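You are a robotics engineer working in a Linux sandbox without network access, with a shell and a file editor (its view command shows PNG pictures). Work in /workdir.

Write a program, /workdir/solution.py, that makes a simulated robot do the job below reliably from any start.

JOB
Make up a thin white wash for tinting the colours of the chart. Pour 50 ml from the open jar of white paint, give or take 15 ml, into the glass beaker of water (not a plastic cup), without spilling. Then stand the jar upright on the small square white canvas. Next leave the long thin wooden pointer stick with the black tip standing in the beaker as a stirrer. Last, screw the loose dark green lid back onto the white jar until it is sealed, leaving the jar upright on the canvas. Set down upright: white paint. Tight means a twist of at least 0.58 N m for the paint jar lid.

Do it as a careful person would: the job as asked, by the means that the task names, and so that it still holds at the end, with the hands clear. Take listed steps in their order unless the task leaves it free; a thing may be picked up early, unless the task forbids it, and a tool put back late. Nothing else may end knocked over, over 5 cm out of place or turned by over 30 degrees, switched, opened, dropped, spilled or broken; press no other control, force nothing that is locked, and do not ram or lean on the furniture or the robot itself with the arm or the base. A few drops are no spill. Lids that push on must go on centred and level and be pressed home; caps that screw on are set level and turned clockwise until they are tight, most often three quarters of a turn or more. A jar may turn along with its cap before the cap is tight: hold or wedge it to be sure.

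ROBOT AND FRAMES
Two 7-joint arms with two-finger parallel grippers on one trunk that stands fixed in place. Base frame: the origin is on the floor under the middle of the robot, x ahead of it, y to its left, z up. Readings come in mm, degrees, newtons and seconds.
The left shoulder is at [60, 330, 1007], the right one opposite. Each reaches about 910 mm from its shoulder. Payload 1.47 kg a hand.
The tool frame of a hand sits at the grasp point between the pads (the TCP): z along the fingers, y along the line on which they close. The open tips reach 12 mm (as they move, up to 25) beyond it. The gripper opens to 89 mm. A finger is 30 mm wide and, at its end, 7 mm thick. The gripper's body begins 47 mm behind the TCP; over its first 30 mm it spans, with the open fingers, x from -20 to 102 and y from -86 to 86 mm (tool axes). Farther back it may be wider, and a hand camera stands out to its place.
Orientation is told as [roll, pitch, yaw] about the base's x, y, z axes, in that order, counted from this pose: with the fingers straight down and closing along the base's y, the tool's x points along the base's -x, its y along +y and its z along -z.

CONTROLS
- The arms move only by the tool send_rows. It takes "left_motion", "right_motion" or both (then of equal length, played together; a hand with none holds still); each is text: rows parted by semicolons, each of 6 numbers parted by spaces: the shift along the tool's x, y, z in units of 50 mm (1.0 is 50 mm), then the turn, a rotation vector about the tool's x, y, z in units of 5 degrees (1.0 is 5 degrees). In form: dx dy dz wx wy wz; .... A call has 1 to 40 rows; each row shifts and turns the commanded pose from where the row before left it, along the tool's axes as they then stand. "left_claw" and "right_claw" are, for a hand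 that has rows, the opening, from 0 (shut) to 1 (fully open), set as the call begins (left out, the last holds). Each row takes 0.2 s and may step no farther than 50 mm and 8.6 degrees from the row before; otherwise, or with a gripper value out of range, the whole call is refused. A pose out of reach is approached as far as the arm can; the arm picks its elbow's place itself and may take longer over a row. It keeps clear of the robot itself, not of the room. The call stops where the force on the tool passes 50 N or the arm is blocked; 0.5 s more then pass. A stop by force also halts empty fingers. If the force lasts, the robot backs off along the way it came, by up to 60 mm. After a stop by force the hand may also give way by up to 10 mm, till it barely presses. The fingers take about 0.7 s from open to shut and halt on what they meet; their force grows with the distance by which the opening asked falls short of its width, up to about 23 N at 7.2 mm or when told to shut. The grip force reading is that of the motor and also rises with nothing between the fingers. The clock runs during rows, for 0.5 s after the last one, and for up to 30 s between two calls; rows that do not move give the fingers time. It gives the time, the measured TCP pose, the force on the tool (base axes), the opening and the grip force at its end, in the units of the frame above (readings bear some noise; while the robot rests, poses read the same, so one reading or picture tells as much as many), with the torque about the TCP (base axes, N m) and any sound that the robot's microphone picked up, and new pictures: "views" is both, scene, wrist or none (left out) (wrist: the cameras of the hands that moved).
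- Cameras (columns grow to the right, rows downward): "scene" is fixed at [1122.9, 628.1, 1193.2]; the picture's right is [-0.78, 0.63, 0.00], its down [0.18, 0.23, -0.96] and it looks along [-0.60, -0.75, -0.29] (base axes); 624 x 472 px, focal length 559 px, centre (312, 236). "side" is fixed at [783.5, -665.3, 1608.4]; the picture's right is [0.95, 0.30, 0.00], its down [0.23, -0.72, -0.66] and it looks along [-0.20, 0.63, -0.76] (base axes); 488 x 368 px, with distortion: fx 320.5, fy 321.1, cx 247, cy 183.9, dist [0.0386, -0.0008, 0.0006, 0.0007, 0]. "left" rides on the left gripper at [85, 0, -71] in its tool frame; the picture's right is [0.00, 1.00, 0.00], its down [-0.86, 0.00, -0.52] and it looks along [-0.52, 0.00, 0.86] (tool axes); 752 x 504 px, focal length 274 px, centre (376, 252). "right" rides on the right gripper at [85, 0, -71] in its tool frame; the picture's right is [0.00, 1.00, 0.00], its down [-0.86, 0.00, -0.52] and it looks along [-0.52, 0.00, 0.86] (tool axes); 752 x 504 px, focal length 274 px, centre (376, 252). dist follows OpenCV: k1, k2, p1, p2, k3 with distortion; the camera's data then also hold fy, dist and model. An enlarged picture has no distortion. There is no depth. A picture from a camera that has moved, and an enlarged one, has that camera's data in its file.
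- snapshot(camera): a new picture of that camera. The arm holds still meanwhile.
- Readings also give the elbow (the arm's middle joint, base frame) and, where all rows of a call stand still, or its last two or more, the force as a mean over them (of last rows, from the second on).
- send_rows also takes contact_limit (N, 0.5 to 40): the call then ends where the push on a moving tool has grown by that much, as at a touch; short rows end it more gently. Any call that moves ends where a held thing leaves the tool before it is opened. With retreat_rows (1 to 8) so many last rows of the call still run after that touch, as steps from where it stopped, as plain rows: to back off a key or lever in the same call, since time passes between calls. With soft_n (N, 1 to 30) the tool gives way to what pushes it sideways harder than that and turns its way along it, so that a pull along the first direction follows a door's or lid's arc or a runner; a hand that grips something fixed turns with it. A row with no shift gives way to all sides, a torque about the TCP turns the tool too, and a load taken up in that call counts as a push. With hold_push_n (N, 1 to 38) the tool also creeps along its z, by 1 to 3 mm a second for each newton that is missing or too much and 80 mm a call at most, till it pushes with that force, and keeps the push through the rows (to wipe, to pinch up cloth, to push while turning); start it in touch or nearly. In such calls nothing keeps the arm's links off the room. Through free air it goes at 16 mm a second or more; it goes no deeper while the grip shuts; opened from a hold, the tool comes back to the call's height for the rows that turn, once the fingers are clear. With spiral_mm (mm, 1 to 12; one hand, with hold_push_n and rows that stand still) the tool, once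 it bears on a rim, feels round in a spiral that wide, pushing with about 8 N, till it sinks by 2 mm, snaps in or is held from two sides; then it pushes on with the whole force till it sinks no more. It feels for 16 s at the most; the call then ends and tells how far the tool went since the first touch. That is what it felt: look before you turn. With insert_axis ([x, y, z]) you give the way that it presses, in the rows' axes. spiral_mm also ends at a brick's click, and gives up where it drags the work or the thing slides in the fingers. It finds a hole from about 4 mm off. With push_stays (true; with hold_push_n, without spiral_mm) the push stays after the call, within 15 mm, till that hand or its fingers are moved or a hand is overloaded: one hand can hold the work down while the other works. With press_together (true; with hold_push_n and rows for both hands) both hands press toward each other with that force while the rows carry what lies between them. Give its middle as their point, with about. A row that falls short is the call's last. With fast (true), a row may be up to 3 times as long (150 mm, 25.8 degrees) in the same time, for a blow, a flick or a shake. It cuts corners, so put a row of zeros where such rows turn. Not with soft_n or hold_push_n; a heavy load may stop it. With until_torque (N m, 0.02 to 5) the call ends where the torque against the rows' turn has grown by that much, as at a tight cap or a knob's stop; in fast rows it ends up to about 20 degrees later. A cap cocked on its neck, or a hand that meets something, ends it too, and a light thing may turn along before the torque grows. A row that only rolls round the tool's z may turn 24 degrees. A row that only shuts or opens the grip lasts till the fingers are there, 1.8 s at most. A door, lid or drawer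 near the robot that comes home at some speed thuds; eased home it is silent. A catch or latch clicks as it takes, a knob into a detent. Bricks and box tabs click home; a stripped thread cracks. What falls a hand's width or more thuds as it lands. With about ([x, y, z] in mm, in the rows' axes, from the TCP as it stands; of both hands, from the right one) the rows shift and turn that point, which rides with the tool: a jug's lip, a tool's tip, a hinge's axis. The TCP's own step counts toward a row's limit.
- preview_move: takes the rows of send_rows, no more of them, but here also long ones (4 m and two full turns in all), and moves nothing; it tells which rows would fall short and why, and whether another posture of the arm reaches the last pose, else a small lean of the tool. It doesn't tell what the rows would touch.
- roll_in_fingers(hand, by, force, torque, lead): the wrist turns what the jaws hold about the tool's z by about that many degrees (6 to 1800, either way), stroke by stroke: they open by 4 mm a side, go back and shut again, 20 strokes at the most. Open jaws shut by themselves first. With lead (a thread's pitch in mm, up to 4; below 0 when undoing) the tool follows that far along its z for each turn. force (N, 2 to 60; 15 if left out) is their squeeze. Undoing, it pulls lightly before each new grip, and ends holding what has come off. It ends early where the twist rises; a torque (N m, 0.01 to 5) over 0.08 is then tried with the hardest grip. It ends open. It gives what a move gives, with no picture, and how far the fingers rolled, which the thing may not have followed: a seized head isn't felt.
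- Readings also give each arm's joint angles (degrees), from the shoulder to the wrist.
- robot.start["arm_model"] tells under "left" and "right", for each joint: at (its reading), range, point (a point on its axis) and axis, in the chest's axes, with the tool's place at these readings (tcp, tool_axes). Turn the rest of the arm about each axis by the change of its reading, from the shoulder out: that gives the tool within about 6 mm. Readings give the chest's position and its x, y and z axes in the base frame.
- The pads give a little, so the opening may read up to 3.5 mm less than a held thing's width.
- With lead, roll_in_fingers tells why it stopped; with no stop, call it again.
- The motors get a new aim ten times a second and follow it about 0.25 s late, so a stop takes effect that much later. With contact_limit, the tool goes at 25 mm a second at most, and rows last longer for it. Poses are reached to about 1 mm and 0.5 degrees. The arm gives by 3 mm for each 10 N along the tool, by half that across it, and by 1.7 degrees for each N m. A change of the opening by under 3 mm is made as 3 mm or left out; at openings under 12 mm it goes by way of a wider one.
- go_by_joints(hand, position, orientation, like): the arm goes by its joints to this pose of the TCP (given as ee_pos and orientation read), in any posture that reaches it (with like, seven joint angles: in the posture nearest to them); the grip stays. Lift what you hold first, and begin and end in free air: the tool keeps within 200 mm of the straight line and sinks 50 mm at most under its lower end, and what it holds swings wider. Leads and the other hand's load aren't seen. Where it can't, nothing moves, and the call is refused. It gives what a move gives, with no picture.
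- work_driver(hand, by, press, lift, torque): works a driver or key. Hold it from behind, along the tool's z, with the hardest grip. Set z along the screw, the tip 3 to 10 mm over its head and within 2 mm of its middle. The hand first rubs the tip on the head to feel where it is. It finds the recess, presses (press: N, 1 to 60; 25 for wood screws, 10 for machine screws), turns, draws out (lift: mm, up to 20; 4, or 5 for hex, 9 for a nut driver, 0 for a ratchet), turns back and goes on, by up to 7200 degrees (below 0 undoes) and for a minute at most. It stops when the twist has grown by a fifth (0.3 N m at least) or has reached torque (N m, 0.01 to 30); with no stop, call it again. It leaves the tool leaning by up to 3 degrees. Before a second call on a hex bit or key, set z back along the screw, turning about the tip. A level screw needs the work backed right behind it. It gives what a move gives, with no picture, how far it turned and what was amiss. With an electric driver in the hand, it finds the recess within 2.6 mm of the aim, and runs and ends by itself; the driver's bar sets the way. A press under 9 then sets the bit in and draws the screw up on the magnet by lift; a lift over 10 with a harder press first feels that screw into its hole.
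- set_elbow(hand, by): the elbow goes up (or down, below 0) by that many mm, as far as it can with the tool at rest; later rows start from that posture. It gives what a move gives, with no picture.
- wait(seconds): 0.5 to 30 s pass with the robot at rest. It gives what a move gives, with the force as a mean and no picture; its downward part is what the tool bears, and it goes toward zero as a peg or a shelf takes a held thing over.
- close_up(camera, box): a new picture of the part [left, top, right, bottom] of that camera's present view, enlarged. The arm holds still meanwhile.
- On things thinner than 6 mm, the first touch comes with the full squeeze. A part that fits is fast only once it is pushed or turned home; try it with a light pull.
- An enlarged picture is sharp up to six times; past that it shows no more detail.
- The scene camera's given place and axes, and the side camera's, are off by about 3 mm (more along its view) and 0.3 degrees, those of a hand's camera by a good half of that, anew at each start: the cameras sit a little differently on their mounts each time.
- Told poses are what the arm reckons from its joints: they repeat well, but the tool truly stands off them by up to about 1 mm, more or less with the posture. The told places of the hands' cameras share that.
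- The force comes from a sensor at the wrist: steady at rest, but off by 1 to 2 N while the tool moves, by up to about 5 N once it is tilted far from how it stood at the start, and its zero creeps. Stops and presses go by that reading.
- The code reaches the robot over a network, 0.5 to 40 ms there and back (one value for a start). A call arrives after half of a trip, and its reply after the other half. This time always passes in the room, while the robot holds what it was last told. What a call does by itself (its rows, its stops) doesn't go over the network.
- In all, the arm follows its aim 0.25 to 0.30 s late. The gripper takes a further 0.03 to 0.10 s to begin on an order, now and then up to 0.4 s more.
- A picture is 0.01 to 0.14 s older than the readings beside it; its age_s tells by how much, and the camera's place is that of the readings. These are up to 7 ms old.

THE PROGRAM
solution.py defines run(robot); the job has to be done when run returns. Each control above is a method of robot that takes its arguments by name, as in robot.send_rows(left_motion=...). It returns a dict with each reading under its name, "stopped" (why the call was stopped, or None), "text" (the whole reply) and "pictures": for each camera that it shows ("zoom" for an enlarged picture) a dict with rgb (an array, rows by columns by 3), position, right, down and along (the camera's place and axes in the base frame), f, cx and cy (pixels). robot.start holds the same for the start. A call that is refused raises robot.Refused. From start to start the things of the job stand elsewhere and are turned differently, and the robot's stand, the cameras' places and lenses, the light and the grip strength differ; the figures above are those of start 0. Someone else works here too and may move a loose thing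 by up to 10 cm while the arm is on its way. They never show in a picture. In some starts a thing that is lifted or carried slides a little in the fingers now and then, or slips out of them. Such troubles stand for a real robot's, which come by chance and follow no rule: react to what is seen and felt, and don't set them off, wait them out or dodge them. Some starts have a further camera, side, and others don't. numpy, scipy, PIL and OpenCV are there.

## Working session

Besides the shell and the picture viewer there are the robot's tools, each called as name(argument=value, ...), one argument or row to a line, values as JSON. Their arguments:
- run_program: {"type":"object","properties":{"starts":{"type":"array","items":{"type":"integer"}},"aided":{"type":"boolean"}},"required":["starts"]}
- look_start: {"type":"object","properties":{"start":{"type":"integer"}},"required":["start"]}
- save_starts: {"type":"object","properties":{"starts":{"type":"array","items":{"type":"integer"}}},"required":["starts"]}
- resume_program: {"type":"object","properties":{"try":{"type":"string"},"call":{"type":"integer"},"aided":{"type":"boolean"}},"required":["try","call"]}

Start 0 reads:
t: 0.0
left_ee_pos: [366.4, 136.9, 1136.6]
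left_orientation: [0.0, 0.0, -0.1]
left_wrist_force: [0.0, 0.0, 0.0]
left_torque: [0.0, 0.0, 0.0]
left_gripper_width: 88.8
left_finger_force: 0.0
left_joint angles: [63.1, -23.2, -23.1, 109.5, -8.9, 91.9, -138.7]
left_elbow: [46.0, 403.1, 1295.0]
right_ee_pos: [360.8, -152.1, 1159.8]
right_orientation: [0.0, 0.0, 0.0]
right_wrist_force: [0.0, 0.0, 0.0]
right_torque: [0.0, 0.0, 0.0]
right_gripper_width: 88.8
right_finger_force: 0.2
right_joint angles: [57.0, -23.6, -19.1, 106.5, -7.5, 95.9, -141.4]
right_elbow: [35.0, -400.0, 1295.0]
chest position: [-0.0, 0.1, 1006.9]
chest axes: [[1.0, -0.0002, 0.0], [0.0002, 1.0, 0.0], [0.0, 0.0, 1.0]]
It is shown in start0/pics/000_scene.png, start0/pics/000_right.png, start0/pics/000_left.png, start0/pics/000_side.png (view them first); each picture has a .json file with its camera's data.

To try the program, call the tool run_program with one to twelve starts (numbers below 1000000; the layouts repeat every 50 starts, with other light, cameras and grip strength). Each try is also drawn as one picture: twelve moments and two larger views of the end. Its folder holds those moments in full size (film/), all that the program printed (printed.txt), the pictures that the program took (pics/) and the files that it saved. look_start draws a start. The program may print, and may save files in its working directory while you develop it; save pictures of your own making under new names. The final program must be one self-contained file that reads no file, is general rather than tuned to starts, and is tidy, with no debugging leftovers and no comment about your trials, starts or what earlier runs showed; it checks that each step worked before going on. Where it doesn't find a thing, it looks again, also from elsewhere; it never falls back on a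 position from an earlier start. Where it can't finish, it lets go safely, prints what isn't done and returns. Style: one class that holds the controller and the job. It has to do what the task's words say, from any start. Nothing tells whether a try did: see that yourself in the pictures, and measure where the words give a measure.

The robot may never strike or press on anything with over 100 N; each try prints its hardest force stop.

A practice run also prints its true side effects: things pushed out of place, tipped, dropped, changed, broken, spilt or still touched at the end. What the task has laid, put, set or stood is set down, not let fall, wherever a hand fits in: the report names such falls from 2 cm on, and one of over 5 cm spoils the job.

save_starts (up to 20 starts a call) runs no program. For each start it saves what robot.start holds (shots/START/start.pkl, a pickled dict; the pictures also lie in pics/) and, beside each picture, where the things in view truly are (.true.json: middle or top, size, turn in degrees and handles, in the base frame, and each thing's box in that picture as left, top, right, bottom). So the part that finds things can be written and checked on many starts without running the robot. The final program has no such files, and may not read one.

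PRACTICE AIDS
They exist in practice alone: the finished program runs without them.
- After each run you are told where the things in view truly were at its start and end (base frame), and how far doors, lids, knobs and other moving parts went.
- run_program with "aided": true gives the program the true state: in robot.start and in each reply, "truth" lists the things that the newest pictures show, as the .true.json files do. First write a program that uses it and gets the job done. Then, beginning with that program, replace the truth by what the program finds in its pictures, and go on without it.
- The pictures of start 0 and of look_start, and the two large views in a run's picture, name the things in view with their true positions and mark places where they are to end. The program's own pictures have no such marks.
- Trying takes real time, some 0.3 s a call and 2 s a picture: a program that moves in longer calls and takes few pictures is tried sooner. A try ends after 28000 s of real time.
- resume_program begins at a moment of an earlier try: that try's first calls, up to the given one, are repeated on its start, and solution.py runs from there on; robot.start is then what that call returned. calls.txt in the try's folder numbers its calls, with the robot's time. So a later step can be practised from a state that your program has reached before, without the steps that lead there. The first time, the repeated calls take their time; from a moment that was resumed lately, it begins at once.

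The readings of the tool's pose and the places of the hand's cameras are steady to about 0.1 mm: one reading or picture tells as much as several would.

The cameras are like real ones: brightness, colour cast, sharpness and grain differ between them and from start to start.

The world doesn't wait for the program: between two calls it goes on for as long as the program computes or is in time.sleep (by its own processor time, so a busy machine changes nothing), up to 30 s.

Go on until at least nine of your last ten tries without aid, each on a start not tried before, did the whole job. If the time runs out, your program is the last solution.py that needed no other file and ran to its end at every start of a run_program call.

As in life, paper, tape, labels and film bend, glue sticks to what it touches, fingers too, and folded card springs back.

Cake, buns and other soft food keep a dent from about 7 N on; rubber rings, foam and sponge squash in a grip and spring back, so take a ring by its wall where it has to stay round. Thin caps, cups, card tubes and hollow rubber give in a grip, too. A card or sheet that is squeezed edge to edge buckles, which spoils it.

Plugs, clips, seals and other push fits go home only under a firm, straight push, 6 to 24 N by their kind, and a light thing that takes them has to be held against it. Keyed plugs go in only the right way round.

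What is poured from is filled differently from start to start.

```bash
cd /workdir; ls -laR . | head -50; cat start0/pics/*.json; nproc; free -g; python3 -c "import cv2, scipy, numpy; print(cv2.__version__, scipy.__version__, numpy.__version__)"; pip list 2>/dev/null | head -50
```

```text
.:
total 16
drwxr-xr-x  4 agent agent 4096 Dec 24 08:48 .
drwxr-xr-x 22 root  root  4096 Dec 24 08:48 ..
drwxr-xr-x  2 agent agent 4096 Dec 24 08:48 pics
drwxr-xr-x  3 agent agent 4096 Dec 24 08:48 start0

./pics:
total 8
drwxr-xr-x 2 agent agent 4096 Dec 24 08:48 .
drwxr-xr-x 4 agent agent 4096 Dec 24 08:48 ..

./start0:
total 12
drwxr-xr-x 3 agent agent 4096 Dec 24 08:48 .
drwxr-xr-x 4 agent agent 4096 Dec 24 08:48 ..
drwxr-xr-x 2 agent agent 4096 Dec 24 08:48 pics

./start0/pics:
total 1792
drwxr-xr-x 2 agent agent   4096 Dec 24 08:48 .
drwxr-xr-x 3 agent agent   4096 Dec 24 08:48 ..
-rw-r--r-- 1 agent agent    194 Jan  1  1970 000_left.json
-rw-r--r-- 1 agent agent 561884 Jan  1  1970 000_left.png
-rw-r--r-- 1 agent agent    191 Jan  1  1970 000_right.json
-rw-r--r-- 1 agent agent 576410 Jan  1  1970 000_right.png
-rw-r--r-- 1 agent agent    195 Jan  1  1970 000_scene.json
-rw-r--r-- 1 agent agent 394156 Jan  1  1970 000_scene.png
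-rw-r--r-- 1 agent agent    273 Jan  1  1970 000_side.json
-rw-r--r-- 1 agent agent 269219 Jan  1  1970 000_side.png
{"position": [281.2, 137.5, 1207.5], "right": [0.0031, 1.0, 0.0015], "down": [0.8553, -0.0035, 0.5181], "along": [0.5181, -0.0003, -0.8553], "f": 274.5, "cx": 376.0, "cy": 252.0, "age_s": 0.088}{"position": [277.0, -152.3, 1230.3], "right": [0.0015, 1.0, 0.0008], "down": [0.8558, -0.0017, 0.5173], "along": [0.5173, -0.0, -0.8558], "f": 274.5, "cx": 376.0, "cy": 252.0, "age_s": 0.09}{"position": [1122.9, 628.1, 1193.2], "right": [-0.7803, 0.6254, 0.0], "down": [0.1834, 0.2289, -0.956], "along": [-0.5979, -0.746, -0.2933], "f": 559.4, "cx": 312.0, "cy": 236.0, "age_s": 0.098}{"position": [783.5, -665.3, 1608.4], "right": [0.9544, 0.2986, 0.0], "down": [0.2256, -0.721, -0.6552], "along": [-0.1956, 0.6253, -0.7555], "f": 320.5, "cx": 247.0, "cy": 183.9, "fy": 321.1, "dist": [0.0386, -0.0008, 0.0006, 0.0007, 0], "model": "radial", "age_s": 0.112}2
               total        used        free      shared  buff/cache   available
Mem:               3           0           3           0           0           3
Swap:              0           0           0
4.12.0 1.16.1 2.3.5
```

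View /workdir/start0/pics/000_scene.png

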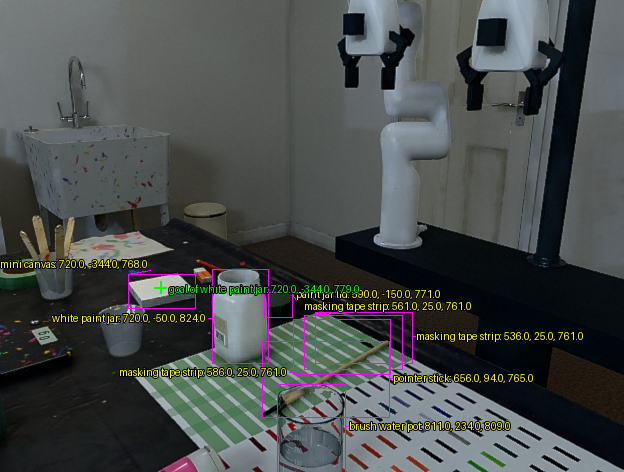

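View /workdir/start0/pics/000_right.png

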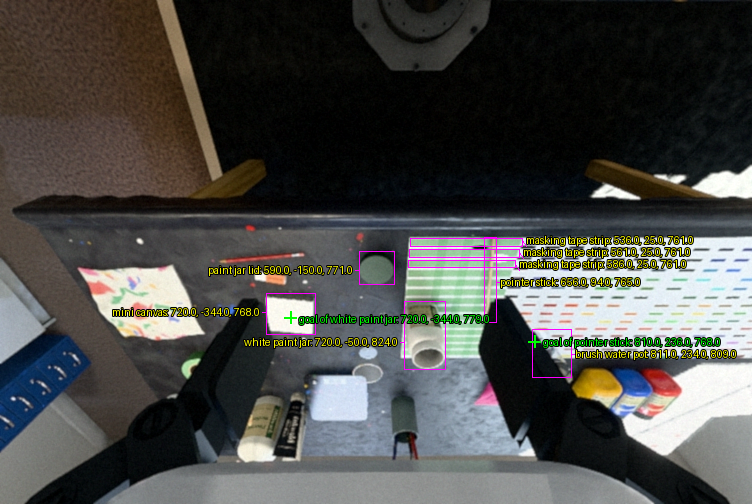

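View /workdir/start0/pics/000_left.png

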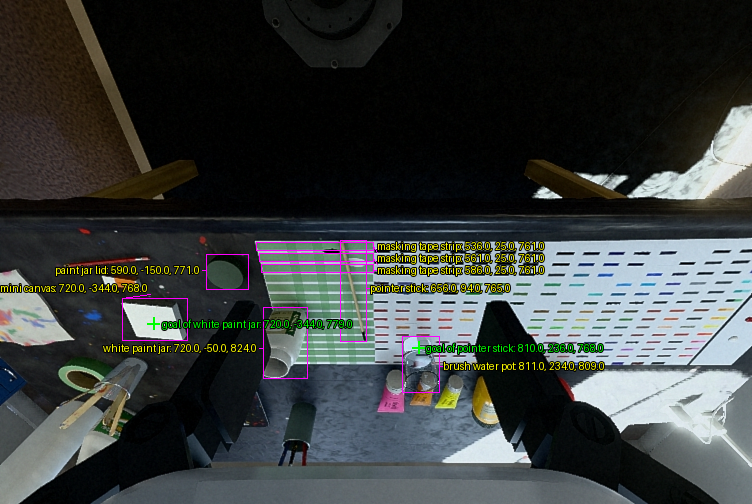

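View /workdir/start0/pics/000_side.png

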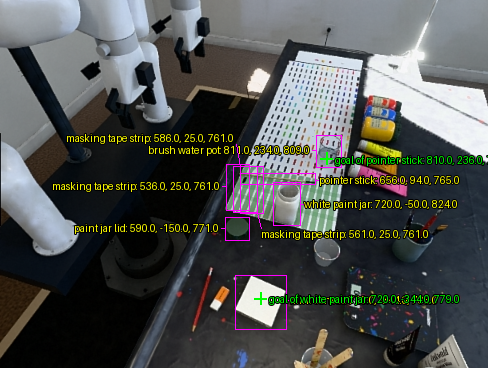

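save_starts(
  starts=[0,1,2,3,4,5,6,7,8,9,10,11,12,13,14,15,16,17,18,19],
)

```text
shots/0: start.pkl, pics/000_scene.true.json, pics/000_right.true.json, pics/000_left.true.json, pics/000_side.true.json
shots/1: start.pkl, pics/000_scene.true.json, pics/000_right.true.json, pics/000_left.true.json, pics/000_side.true.json
shots/2: start.pkl, pics/000_scene.true.json, pics/000_right.true.json, pics/000_left.true.json, pics/000_side.true.json
shots/3: start.pkl, pics/000_scene.true.json, pics/000_right.true.json, pics/000_left.true.json, pics/000_side.true.json
shots/4: start.pkl, pics/000_scene.true.json, pics/000_right.true.json, pics/000_left.true.json, pics/000_side.true.json
shots/5: start.pkl, pics/000_scene.true.json, pics/000_right.true.json, pics/000_left.true.json, pics/000_side.true.json
shots/6: start.pkl, pics/000_scene.true.json, pics/000_right.true.json, pics/000_left.true.json, pics/000_side.true.json
shots/7: start.pkl, pics/000_scene.true.json, pics/000_right.true.json, pics/000_left.true.json, pics/000_side.true.json
shots/8: start.pkl, pics/000_scene.true.json, pics/000_right.true.json, pics/000_left.true.json, pics/000_side.true.json
shots/9: start.pkl, pics/000_scene.true.json, pics/000_right.true.json, pics/000_left.true.json, pics/000_side.true.json
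shots/10: start.pkl, pics/000_scene.true.json, pics/000_right.true.json, pics/000_left.true.json, pics/000_side.true.json
shots/11: start.pkl, pics/000_scene.true.json, pics/000_right.true.json, pics/000_left.true.json, pics/000_side.true.json
shots/12: start.pkl, pics/000_scene.true.json, pics/000_right.true.json, pics/000_left.true.json, pics/000_side.true.json
shots/13: start.pkl, pics/000_scene.true.json, pics/000_right.true.json, pics/000_left.true.json, pics/000_side.true.json
shots/14: start.pkl, pics/000_scene.true.json, pics/000_right.true.json, pics/000_left.true.json, pics/000_side.true.json
shots/15: start.pkl, pics/000_scene.true.json, pics/000_right.true.json, pics/000_left.true.json, pics/000_side.true.json
shots/16: start.pkl, pics/000_scene.true.json, pics/000_right.true.json, pics/000_left.true.json, pics/000_side.true.json
shots/17: start.pkl, pics/000_scene.true.json, pics/000_right.true.json, pics/000_left.true.json, pics/000_side.true.json
shots/18: start.pkl, pics/000_scene.true.json, pics/000_right.true.json, pics/000_left.true.json, pics/000_side.true.json
shots/19: start.pkl, pics/000_scene.true.json, pics/000_right.true.json, pics/000_left.true.json, pics/000_side.true.json
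```

```bash
cd /workdir; ls shots/0 shots/0/pics; cat shots/0/pics/000_scene.true.json; echo; cat shots/0/pics/000_right.true.json; echo; python3 -c "
import pickle
d=pickle.load(open('shots/0/start.pkl','rb'))
for k,v in d.items():
    if k=='pictures':
        for c,p in v.items(): print(c,{a:(b.shape if a=='rgb' else b) for a,b in p.items()})
    else: print(k,repr(v))
"
```

```text
shots/0:
pics
start.pkl

shots/0/pics:
000_left.json
000_left.png
000_left.true.json
000_right.json
000_right.png
000_right.true.json
000_scene.json
000_scene.png
000_scene.true.json
000_side.json
000_side.png
000_side.true.json
{"time_s": 0.0, "things": [{"name": "white paint jar", "centre": [720.0, -50.0, 824.0], "size": [74.0, 72.0, 126.0], "yaw": -90.0, "tilt": 0, "foot_top_z": [761.0, 888.0], "box": [212, 269, 268, 363]}, {"name": "brush water pot", "centre": [811.0, 234.0, 809.0], "size": [75.0, 71.0, 95.0], "yaw": 114.0, "tilt": 0, "foot_top_z": [761.0, 856.0], "box": [277, 384, 345, 472]}, {"name": "mini canvas", "centre": [720.0, -344.0, 768.0], "size": [100.0, 100.0, 16.0], "yaw": 82.0, "tilt": 0, "foot_top_z": [760.0, 776.0], "box": [128, 274, 195, 308]}, {"name": "pointer stick", "centre": [656.0, 94.0, 765.0], "size": [268.0, 7.0, 7.0], "yaw": 8.0, "tilt": 0, "foot_top_z": [761.0, 768.0], "box": [262, 341, 389, 417]}, {"name": "masking tape strip", "centre": [536.0, 25.0, 761.0], "size": [217.0, 17.0, 0.0], "yaw": -90.0, "tilt": 0, "foot_top_z": [761.0, 761.0], "box": [315, 312, 412, 363]}, {"name": "masking tape strip", "centre": [561.0, 25.0, 761.0], "size": [218.0, 18.0, 0.0], "yaw": -90.0, "tilt": 0, "foot_top_z": [761.0, 761.0], "box": [304, 315, 402, 369]}, {"name": "paint jar lid", "centre": [590.0, -150.0, 771.0], "size": [69.0, 68.0, 22.0], "yaw": -90.0, "tilt": 0,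 "foot_top_z": [760.0, 781.0], "box": [264, 292, 292, 317]}, {"name": "masking tape strip", "centre": [586.0, 25.0, 761.0], "size": [218.0, 18.0, 0.0], "yaw": -90.0, "tilt": 0, "foot_top_z": [761.0, 761.0], "box": [293, 319, 390, 374]}]}
{"time_s": 0.0, "things": [{"name": "white paint jar", "centre": [720.0, -50.0, 824.0], "size": [74.0, 72.0, 126.0], "yaw": -90.0, "tilt": 0, "foot_top_z": [761.0, 888.0], "box": [404, 301, 445, 369]}, {"name": "brush water pot", "centre": [811.0, 234.0, 809.0], "size": [75.0, 71.0, 95.0], "yaw": 114.0, "tilt": 0, "foot_top_z": [761.0, 856.0], "box": [532, 329, 571, 377]}, {"name": "mini canvas", "centre": [720.0, -344.0, 768.0], "size": [100.0, 100.0, 16.0], "yaw": 82.0, "tilt": 0, "foot_top_z": [760.0, 776.0], "box": [266, 293, 315, 334]}, {"name": "pointer stick", "centre": [656.0, 94.0, 765.0], "size": [268.0, 7.0, 7.0], "yaw": 8.0, "tilt": 0, "foot_top_z": [761.0, 768.0], "box": [484, 237, 496, 322]}, {"name": "masking tape strip", "centre": [536.0, 25.0, 761.0], "size": [217.0, 17.0, 0.0], "yaw": -90.0, "tilt": 0, "foot_top_z": [761.0, 761.0], "box": [410, 238, 522, 246]}, {"name": "masking tape strip", "centre": [561.0, 25.0, 761.0], "size": [218.0, 18.0, 0.0], "yaw": -90.0, "tilt": 0, "foot_top_z": [761.0, 761.0], "box": [409, 249, 519, 257]}, {"name": "paint jar lid", "centre": [590.0, -150.0, 771.0], "size": [69.0, 68.0, 22.0], "yaw": -90.0, "tilt": 0, "foot_top_z": [760.0, 781.0], "box": [359, 251, 394, 284]}, {"name": "masking tape strip", "centre": [586.0, 25.0, 761.0], "size": [218.0, 18.0, 0.0], "yaw": -90.0, "tilt": 0, "foot_top_z": [761.0, 761.0], "box": [408, 260, 515, 267]}]}
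stopped None
text 't: 0.0\nleft_ee_pos: [366.4, 136.9, 1136.6]\nleft_orientation: [0.0, 0.0, -0.1]\nleft_wrist_force: [0.0, 0.0, 0.0]\nleft_torque: [0.0, 0.0, 0.0]\nleft_gripper_width: 88.8\nleft_finger_force: 0.0\nleft_joint angles: [63.1, -23.2, -23.1, 109.5, -8.9, 91.9, -138.7]\nleft_elbow: [46.0, 403.1, 1295.0]\nright_ee_pos: [360.8, -152.1, 1159.8]\nright_orientation: [0.0, 0.0, 0.0]\nright_wrist_force: [0.0, 0.0, 0.0]\nright_torque: [0.0, 0.0, 0.0]\nright_gripper_width: 88.8\nright_finger_force: 0.2\nright_joint angles: [57.0, -23.6, -19.1, 106.5, -7.5, 95.9, -141.4]\nright_elbow: [35.0, -400.0, 1295.0]\nchest position: [-0.0, 0.1, 1006.9]\nchest axes: [[1.0, -0.0002, 0.0], [0.0002, 1.0, 0.0], [0.0, 0.0, 1.0]]'
t 0.0
left_ee_pos [366.4, 136.9, 1136.6]
left_orientation [0.0, 0.0, -0.1]
left_wrist_force [0.0, 0.0, 0.0]
left_torque [0.0, 0.0, 0.0]
left_gripper_width 88.8
left_finger_force 0.0
left_joint angles [63.1, -23.2, -23.1, 109.5, -8.9, 91.9, -138.7]
left_elbow [46.0, 403.1, 1295.0]
right_ee_pos [360.8, -152.1, 1159.8]
right_orientation [0.0, 0.0, 0.0]
right_wrist_force [0.0, 0.0, 0.0]
right_torque [0.0, 0.0, 0.0]
right_gripper_width 88.8
right_finger_force 0.2
right_joint angles [57.0, -23.6, -19.1, 106.5, -7.5, 95.9, -141.4]
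right_elbow [35.0, -400.0, 1295.0]
chest position [-0.0, 0.1, 1006.9]
chest axes [[1.0, -0.0002, 0.0], [0.0002, 1.0, 0.0], [0.0, 0.0, 1.0]]
scene {'position': array([1122.9,  628.1, 1193.2]), 'right': array([-0.7803,  0.6254,  0.    ]), 'down': array([ 0.1834,  0.2289, -0.956 ]), 'along': array([-0.5979, -0.746 , -0.2933]), 'f': 559.4, 'cx': 312.0, 'cy': 236.0, 'age_s': 0.098, 'rgb': (472, 624, 3)}
right {'position': array([ 277. , -152.3, 1230.3]), 'right': array([1.5e-03, 1.0e+00, 8.0e-04]), 'down': array([ 0.8558, -0.0017,  0.5173]), 'along': array([ 0.5173, -0.    , -0.8558]), 'f': 274.5, 'cx': 376.0, 'cy': 252.0, 'age_s': 0.09, 'rgb': (504, 752, 3)}
left {'position': array([ 281.2,  137.5, 1207.5]), 'right': array([0.0031, 1.    , 0.0015]), 'down': array([ 0.8553, -0.0035,  0.5181]), 'along': array([ 5.181e-01, -3.000e-04, -8.553e-01]), 'f': 274.5, 'cx': 376.0, 'cy': 252.0, 'age_s': 0.088, 'rgb': (504, 752, 3)}
side {'position': array([ 783.5, -665.3, 1608.4]), 'right': array([0.9544, 0.2986, 0.    ]), 'down': array([ 0.2256, -0.721 , -0.6552]), 'along': array([-0.1956,  0.6253, -0.7555]), 'f': 320.5, 'cx': 247.0, 'cy': 183.9, 'fy': 321.1, 'dist': array([ 0.0386, -0.0008,  0.0006,  0.0007,  0.    ]), 'model': 'radial', 'age_s': 0.112, 'rgb': (368, 488, 3)}
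arm_model {'left': {'at': [63.1, -23.16, -23.14, 109.53, -8.92, 91.92, -138.73], 'range': [[-175.0, 175.0], [-116.0, 118.0], [-175.0, 175.0], [-3.0, 181.0], [-175.0, 175.0], [-95.0, 178.0], [-175.0, 175.0]], 'point': [[60.0, 330.0, 0.0], [60.0, 330.0, 0.0], [7.9, 432.8, 269.4], [46.3, 402.5, 288.4], [309.3, 187.1, 376.4], [309.3, 187.1, 376.4], [366.4, 136.9, 279.4]], 'axis': [[0.0, 0.0, -1.0], [0.8918, 0.4524, 0.0], [0.1779, -0.3508, -0.9194], [0.6566, 0.7382, -0.1546], [-0.7503, 0.6603, -0.0335], [0.6606, 0.7507, 0.0004], [-0.0003, -0.0002, 1.0]], 'slides': [False, False, False, False, False, False, False], 'tcp': [366.4, 136.9, 129.6], 'tool_axes': [[-1.0, 0.0013, -0.0003], [0.0013, 1.0, 0.0002], [0.0003, 0.0002, -1.0]]}, 'right': {'at': [56.98, -23.59, -19.05, 106.52, -7.54, 95.91, -141.36], 'range': [[-175.0, 175.0], [-116.0, 118.0], [-175.0, 175.0], [-3.0, 181.0], [-175.0, 175.0], [-95.0, 178.0], [-175.0, 175.0]], 'point': [[60.0, -330.0, 0.0], [60.0, -330.0, 0.0], [-3.9, -428.3, 268.5], [35.3, -399.5, 288.4], [301.6, -199.6, 399.8], [301.6, -199.6, 399.8], [360.9, -152.2, 302.7]], 'axis': [[0.0, 0.0, 1.0], [-0.8385, 0.5449, 0.0], [-0.2181, -0.3356, 0.9164], [-0.6296, 0.7659, 0.1306], [0.7769, 0.6213, 0.1021], [-0.6245, 0.781, 0.0002], [-0.0007, -0.0004, -1.0]], 'slides': [False, False, False, False, False, False, False], 'tcp': [360.7, -152.2, 152.9], 'tool_axes': [[-1.0, -0.0002, 0.0007], [-0.0002, 1.0, -0.0004], [-0.0007, -0.0004, -1.0]]}}
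```

```bash
cd /workdir; mkdir -p dev; cat > dev/truth.py <<'E'
import json,glob,pickle,sys
def truth(s):
    T={}
    for f in glob.glob(f'/workdir/shots/{s}/pics/*.true.json'):
        for t in json.load(open(f))['things']:
            if 'tape' in t['name']: continue
            T[t['name']]=t
    return T
if __name__=='__main__':
  import os
  for s in sorted(map(int,os.listdir('/workdir/shots'))):
    d=pickle.load(open(f'/workdir/shots/{s}/start.pkl','rb'))
    print(s,d['left_ee_pos'],d['right_ee_pos'],d['chest position'],list(d['pictures']),d['pictures']['scene']['position'],d['pictures']['left']['f'],d['pictures']['left']['rgb'].shape)
    for n,t in sorted(truth(s).items()): print('    ',n,t['centre'],t['size'],t['yaw'],t['foot_top_z'])
E
python3 dev/truth.py
```

```text
0 [366.4, 136.9, 1136.6] [360.8, -152.1, 1159.8] [-0.0, 0.1, 1006.9] ['scene', 'right', 'left', 'side'] [1122.9  628.1 1193.2] 274.5 (504, 752, 3)
     brush water pot [811.0, 234.0, 809.0] [75.0, 71.0, 95.0] 114.0 [761.0, 856.0]
     mini canvas [720.0, -344.0, 768.0] [100.0, 100.0, 16.0] 82.0 [760.0, 776.0]
     paint jar lid [590.0, -150.0, 771.0] [69.0, 68.0, 22.0] -90.0 [760.0, 781.0]
     pointer stick [656.0, 94.0, 765.0] [268.0, 7.0, 7.0] 8.0 [761.0, 768.0]
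     white paint jar [720.0, -50.0, 824.0] [74.0, 72.0, 126.0] -90.0 [761.0, 888.0]
1 [352.4, 170.8, 1108.7] [356.5, -161.8, 1143.3] [-0.1, 0.1, 1007.0] ['scene', 'right', 'left', 'side'] [ 998.8  691.3 1180.6] 274.5 (504, 752, 3)
     brush water pot [783.0, 220.0, 809.0] [75.0, 71.0, 95.0] -139.0 [761.0, 856.0]
     mini canvas [696.0, -358.0, 768.0] [100.0, 100.0, 16.0] 127.0 [760.0, 776.0]
     paint jar lid [540.0, -150.0, 771.0] [69.0, 68.0, 22.0] -90.0 [760.0, 781.0]
     pointer stick [606.0, 94.0, 765.0] [268.0, 7.0, 7.0] 8.0 [761.0, 768.0]
     white paint jar [670.0, -50.0, 824.0] [74.0, 72.0, 126.0] -90.0 [761.0, 888.0]
2 [340.4, 193.0, 1173.2] [381.3, -90.6, 1174.0] [0.0, -0.1, 1007.0] ['scene', 'right', 'left', 'side'] [ 108.   820.4 1171.2] 274.5 (504, 752, 3)
     brush water pot [738.0, 331.0, 809.0] [75.0, 71.0, 95.0] 61.0 [761.0, 856.0]
     mini canvas [705.0, -213.0, 768.0] [100.0, 100.0, 16.0] 80.0 [760.0, 776.0]
     paint jar lid [540.0, -100.0, 771.0] [69.0, 68.0, 22.0] -90.0 [760.0, 781.0]
     pointer stick [606.0, 144.0, 765.0] [268.0, 7.0, 7.0] 8.0 [761.0, 768.0]
     white paint jar [670.0, 0.0, 824.0] [74.0, 72.0, 126.0] -90.0 [761.0, 888.0]
3 [358.4, 158.2, 1112.0] [363.8, -146.5, 1151.1] [0.1, 0.1, 1007.1] ['scene', 'right', 'left', 'side'] [1269.1 -333.6 1163. ] 274.5 (504, 752, 3)
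     brush water pot [678.0, 354.0, 809.0] [75.0, 71.0, 95.0] 62.0 [761.0, 856.0]
     mini canvas [573.0, -256.0, 768.0] [100.0, 100.0, 16.0] 82.0 [760.0, 776.0]
     paint jar lid [490.0, -150.0, 771.0] [69.0, 68.0, 22.0] -90.0 [760.0, 781.0]
     pointer stick [556.0, 95.0, 765.0] [268.0, 7.0, 7.0] 8.0 [761.0, 768.0]
     white paint jar [620.0, -50.0, 824.0] [74.0, 72.0, 126.0] -90.0 [761.0, 888.0]
4 [362.9, 144.9, 1093.2] [349.1, -176.7, 1114.3] [0.0, 0.0, 1007.0] ['scene', 'right', 'left', 'side'] [1174.8 -538.6 1340.7] 274.5 (504, 752, 3)
     brush water pot [767.0, 319.0, 809.0] [75.0, 71.0, 95.0] -105.0 [761.0, 856.0]
     mini canvas [724.0, -272.0, 768.0] [100.0, 100.0, 16.0] -90.0 [760.0, 776.0]
     paint jar lid [540.0, -150.0, 771.0] [69.0, 68.0, 22.0] -90.0 [760.0, 781.0]
     pencil [520.0, -380.0, 764.0] [172.0, 8.0, 8.0] -84.0 [760.0, 768.0]
     pointer stick [606.0, 94.0, 765.0] [268.0, 7.0, 7.0] 8.0 [761.0, 768.0]
     white paint jar [670.0, -50.0, 824.0] [74.0, 72.0, 126.0] -90.0 [761.0, 888.0]
5 [372.4, 120.9, 1168.0] [373.3, -120.1, 1131.0] [0.1, 0.1, 1006.9] ['scene', 'right', 'left', 'side'] [1350.1  122.6 1294.5] 274.5 (504, 752, 3)
     brush water pot [788.0, 240.0, 809.0] [75.0, 71.0, 95.0] -92.0 [761.0, 856.0]
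     mini canvas [684.0, -240.0, 768.0] [100.0, 100.0, 16.0] -39.0 [760.0, 776.0]
     paint jar lid [540.0, -150.0, 771.0] [69.0, 68.0, 22.0] -90.0 [760.0, 781.0]
     pointer stick [606.0, 94.0, 765.0] [268.0, 7.0, 7.0] 8.0 [761.0, 768.0]
     white paint jar [670.0, -50.0, 824.0] [74.0, 72.0, 126.0] -90.0 [761.0, 888.0]
6 [349.1, 176.6, 1170.1] [370.1, -128.0, 1161.2] [-0.1, -0.1, 1007.2] ['scene', 'right', 'left', 'side'] [  43.1  649.1 1234.7] 274.5 (504, 752, 3)
     brush water pot [793.0, 263.0, 809.0] [75.0, 71.0, 95.0] -5.0 [761.0, 856.0]
     mini canvas [669.0, -211.0, 768.0] [100.0, 100.0, 16.0] -85.0 [760.0, 776.0]
     paint jar lid [540.0, -100.0, 771.0] [69.0, 68.0, 22.0] -90.0 [760.0, 781.0]
     pointer stick [606.0, 144.0, 765.0] [268.0, 7.0, 7.0] 8.0 [761.0, 768.0]
     white paint jar [670.0, 0.0, 824.0] [74.0, 72.0, 126.0] -90.0 [761.0, 888.0]
7 [350.5, 174.5, 1110.6] [375.4, -112.5, 1110.3] [0.2, -0.1, 1006.9] ['scene', 'right', 'left', 'side'] [  749.4 -1154.8  1239.8] 274.5 (504, 752, 3)
     brush water pot [840.0, 279.0, 809.0] [75.0, 71.0, 95.0] -170.0 [761.0, 856.0]
     mini canvas [716.0, -226.0, 768.0] [100.0, 100.0, 16.0] 97.0 [760.0, 776.0]
     paint jar lid [590.0, -100.0, 771.0] [69.0, 68.0, 22.0] -90.0 [760.0, 781.0]
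     pointer stick [656.0, 144.0, 765.0] [268.0, 7.0, 7.0] 8.0 [761.0, 768.0]
     white paint jar [720.0, 0.0, 824.0] [74.0, 72.0, 126.0] -90.0 [761.0, 888.0]
8 [350.0, 175.7, 1186.4] [383.9, -77.6, 1143.6] [-0.0, 0.0, 1007.1] ['scene', 'right', 'left', 'side'] [1363.9 -112.7 1175.8] 274.5 (504, 752, 3)
     brush water pot [682.0, 362.0, 809.0] [75.0, 71.0, 95.0] -147.0 [761.0, 856.0]
     mini canvas [620.0, -252.0, 768.0] [100.0, 100.0, 16.0] 15.0 [760.0, 776.0]
     paint jar lid [490.0, -100.0, 771.0] [69.0, 68.0, 22.0] -90.0 [760.0, 781.0]
     pointer stick [556.0, 145.0, 765.0] [268.0, 7.0, 7.0] 8.0 [761.0, 768.0]
     white paint jar [620.0, 0.0, 824.0] [74.0, 72.0, 126.0] -90.0 [761.0, 888.0]
9 [368.0, 133.9, 1137.6] [355.4, -164.9, 1161.2] [0.1, 0.0, 1007.1] ['scene', 'right', 'left', 'side'] [1175.1  586.6 1357. ] 274.5 (504, 752, 3)
     brush water pot [738.0, 325.0, 809.0] [75.0, 71.0, 95.0] -171.0 [761.0, 856.0]
     mini canvas [718.0, -326.0, 768.0] [100.0, 100.0, 16.0] 35.0 [760.0, 776.0]
     paint jar lid [540.0, -150.0, 771.0] [69.0, 68.0, 22.0] -90.0 [760.0, 781.0]
     pointer stick [606.0, 94.0, 765.0] [268.0, 7.0, 7.0] 8.0 [761.0, 768.0]
     white paint jar [670.0, -50.0, 824.0] [74.0, 72.0, 126.0] -90.0 [761.0, 888.0]
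10 [366.1, 139.3, 1179.8] [357.6, -161.1, 1153.2] [-0.1, -0.0, 1007.1] ['scene', 'right', 'left', 'side'] [ 724.4 -763.8 1287.7] 274.5 (504, 752, 3)
     brush water pot [758.0, 227.0, 809.0] [75.0, 71.0, 95.0] 30.0 [761.0, 856.0]
     mini canvas [686.0, -205.0, 768.0] [100.0, 100.0, 16.0] 12.0 [760.0, 776.0]
     paint jar lid [540.0, -150.0, 771.0] [69.0, 68.0, 22.0] -90.0 [760.0, 781.0]
     pointer stick [606.0, 94.0, 765.0] [268.0, 7.0, 7.0] 8.0 [761.0, 768.0]
     white paint jar [670.0, -50.0, 824.0] [74.0, 72.0, 126.0] -90.0 [761.0, 888.0]
11 [349.3, 176.6, 1102.7] [379.2, -96.5, 1179.2] [-0.0, -0.0, 1007.0] ['scene', 'right', 'left', 'side'] [ 870.3  795.1 1272.4] 274.5 (504, 752, 3)
     brush water pot [783.0, 308.0, 809.0] [75.0, 71.0, 95.0] -111.0 [761.0, 856.0]
     mini canvas [657.0, -173.0, 768.0] [100.0, 100.0, 16.0] 153.0 [760.0, 776.0]
     paint jar lid [540.0, -100.0, 771.0] [69.0, 68.0, 22.0] -90.0 [760.0, 781.0]
     pointer stick [606.0, 145.0, 765.0] [268.0, 7.0, 7.0] 8.0 [761.0, 768.0]
     white paint jar [670.0, 0.0, 824.0] [74.0, 72.0, 126.0] -90.0 [761.0, 888.0]
12 [367.8, 134.9, 1162.5] [350.0, -175.4, 1141.3] [-0.1, 0.1, 1006.9] ['scene', 'right', 'left', 'side'] [1245.   423.6 1289.2] 274.5 (504, 752, 3)
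     brush water pot [769.0, 260.0, 809.0] [75.0, 71.0, 95.0] 74.0 [761.0, 856.0]
     mini canvas [674.0, -242.0, 768.0] [100.0, 100.0, 16.0] -29.0 [760.0, 776.0]
     paint jar lid [540.0, -150.0, 771.0] [69.0, 68.0, 22.0] -90.0 [760.0, 781.0]
     pointer stick [606.0, 94.0, 765.0] [268.0, 7.0, 7.0] 8.0 [761.0, 768.0]
     white paint jar [670.0, -50.0, 824.0] [74.0, 72.0, 126.0] -90.0 [761.0, 888.0]
13 [381.9, 85.9, 1147.7] [355.6, -163.9, 1193.6] [-0.1, -0.2, 1006.9] ['scene', 'right', 'left', 'side'] [1418.4 -199.7 1227.5] 274.5 (504, 752, 3)
     brush water pot [772.0, 138.0, 809.0] [75.0, 71.0, 95.0] -146.0 [761.0, 856.0]
     mini canvas [741.0, -391.0, 768.0] [100.0, 100.0, 16.0] -87.0 [760.0, 776.0]
     pointer stick [606.0, 44.0, 765.0] [268.0, 7.0, 7.0] 8.0 [761.0, 768.0]
     white paint jar [670.0, -100.0, 824.0] [74.0, 72.0, 126.0] -90.0 [761.0, 888.0]
14 [407.6, 218.2, 1135.0] [359.2, -158.0, 1106.7] [-0.1, -0.2, 1006.9] ['scene', 'right', 'left', 'side'] [ -73.6 1043.4 1240.9] 274.5 (504, 752, 3)
     brush water pot [780.0, 278.0, 809.0] [75.0, 71.0, 95.0] -152.0 [761.0, 856.0]
     eraser [565.0, -320.0, 766.0] [62.0, 22.0, 12.0] -102.0 [760.0, 772.0]
     mini canvas [715.0, -286.0, 768.0] [100.0, 100.0, 16.0] 148.0 [760.0, 776.0]
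     paint jar lid [540.0, -100.0, 771.0] [69.0, 68.0, 22.0] -90.0 [760.0, 781.0]
     pencil [520.0, -330.0, 764.0] [172.0, 8.0, 8.0] -84.0 [760.0, 768.0]
     pointer stick [606.0, 144.0, 765.0] [268.0, 7.0, 7.0] 8.0 [761.0, 768.0]
     white paint jar [670.0, 0.0, 824.0] [74.0, 72.0, 126.0] -90.0 [761.0, 888.0]
15 [356.2, 162.8, 1176.5] [363.8, -143.8, 1174.3] [0.1, 0.0, 1006.9] ['scene', 'right', 'left', 'side'] [-1.1000e+00  6.7950e+02  1.2697e+03] 274.5 (504, 752, 3)
     brush water pot [760.0, 341.0, 809.0] [75.0, 71.0, 95.0] 177.0 [761.0, 856.0]
     mini canvas [663.0, -317.0, 768.0] [100.0, 100.0, 16.0] -172.0 [760.0, 776.0]
     paint jar lid [540.0, -150.0, 771.0] [69.0, 68.0, 22.0] -90.0 [760.0, 781.0]
     pointer stick [606.0, 94.0, 765.0] [268.0, 7.0, 7.0] 8.0 [761.0, 768.0]
     white paint jar [670.0, -50.0, 824.0] [74.0, 72.0, 126.0] -90.0 [761.0, 888.0]
16 [365.0, 143.5, 1188.9] [359.9, -155.6, 1166.6] [0.2, -0.1, 1007.0] ['scene', 'right', 'left', 'side'] [ -19.6 -629.4 1229.3] 274.5 (504, 752, 3)
     brush water pot [838.0, 371.0, 809.0] [75.0, 71.0, 95.0] -136.0 [761.0, 856.0]
     mini canvas [736.0, -308.0, 768.0] [100.0, 100.0, 16.0] -42.0 [760.0, 776.0]
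     pointer stick [656.0, 94.0, 765.0] [268.0, 7.0, 7.0] 8.0 [761.0, 768.0]
     white paint jar [720.0, -50.0, 824.0] [74.0, 72.0, 126.0] -90.0 [761.0, 888.0]
17 [362.7, 147.6, 1129.1] [363.5, -144.2, 1185.6] [-0.0, 0.0, 1006.9] ['scene', 'right', 'left', 'side'] [ 816.4 -845.3 1253.4] 274.5 (504, 752, 3)
     brush water pot [818.0, 349.0, 809.0] [75.0, 71.0, 95.0] 16.0 [761.0, 856.0]
     mini canvas [737.0, -294.0, 768.0] [100.0, 100.0, 16.0] 117.0 [760.0, 776.0]
     pointer stick [656.0, 94.0, 765.0] [268.0, 7.0, 7.0] 8.0 [761.0, 768.0]
     white paint jar [720.0, -50.0, 824.0] [74.0, 72.0, 126.0] -90.0 [761.0, 888.0]
18 [360.5, 152.6, 1156.2] [358.6, -156.8, 1119.9] [-0.1, -0.0, 1007.0] ['scene', 'right', 'left', 'side'] [ 779.1 -855.2 1135. ] 274.5 (504, 752, 3)
     brush water pot [815.0, 275.0, 809.0] [75.0, 71.0, 95.0] -54.0 [761.0, 856.0]
     mini canvas [713.0, -291.0, 768.0] [100.0, 100.0, 16.0] -177.0 [760.0, 776.0]
     paint jar lid [590.0, -100.0, 771.0] [69.0, 68.0, 22.0] -90.0 [760.0, 781.0]
     pencil [570.0, -330.0, 764.0] [172.0, 8.0, 8.0] -84.0 [760.0, 768.0]
     pointer stick [656.0, 144.0, 765.0] [268.0, 7.0, 7.0] 8.0 [761.0, 768.0]
     white paint jar [720.0, 0.0, 824.0] [74.0, 72.0, 126.0] -90.0 [761.0, 888.0]
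19 [366.6, 137.4, 1163.3] [352.4, -169.2, 1175.9] [-0.2, 0.2, 1007.0] ['scene', 'right', 'left', 'side'] [  46.  -760.2 1118.5] 274.5 (504, 752, 3)
     brush water pot [752.0, 224.0, 809.0] [75.0, 71.0, 95.0] 171.0 [761.0, 856.0]
     mini canvas [699.0, -306.0, 768.0] [100.0, 100.0, 16.0] 88.0 [760.0, 776.0]
     paint jar lid [540.0, -150.0, 771.0] [69.0, 68.0, 22.0] -90.0 [760.0, 781.0]
     pointer stick [606.0, 94.0, 765.0] [268.0, 7.0, 7.0] 8.0 [761.0, 768.0]
     white paint jar [670.0, -50.0, 824.0] [74.0, 72.0, 126.0] -90.0 [761.0, 888.0]
```

```bash
cd /workdir; cat > dev/mont.py <<'E'
import sys,cv2,numpy as np
def mont(files,out,cols=3,w=None):
    ims=[cv2.imread(f) if isinstance(f,str) else f for f in files]
    w=w or max(i.shape[1] for i in ims)
    ims=[cv2.resize(i,(w,int(i.shape[0]*w/i.shape[1])),interpolation=cv2.INTER_AREA if w<i.shape[1] else cv2.INTER_CUBIC) for i in ims]
    h=max(i.shape[0] for i in ims)
    rows=(len(ims)+cols-1)//cols
    M=np.zeros((rows*h,cols*w,3),np.uint8)
    for k,i in enumerate(ims):
        M[k//cols*h:k//cols*h+i.shape[0],k%cols*w:(k%cols+1)*w]=i
        if isinstance(files[k],str): cv2.putText(M,files[k][-34:],(k%cols*w+3,k//cols*h+12),0,0.4,(0,255,255),1)
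    cv2.imwrite(out,M)
if __name__=='__main__':
    mont(sys.argv[4:],sys.argv[1],int(sys.argv[2]),int(sys.argv[3]) or None)
E
mkdir -p v; python3 dev/mont.py v/a.png 3 624 shots/{1,2,3,4,5,6,7,8,9}/pics/000_scene.png; python3 dev/mont.py v/b.png 2 752 shots/{1,2,3,4,5,6}/pics/000_right.png
```

```text
(no output)
```

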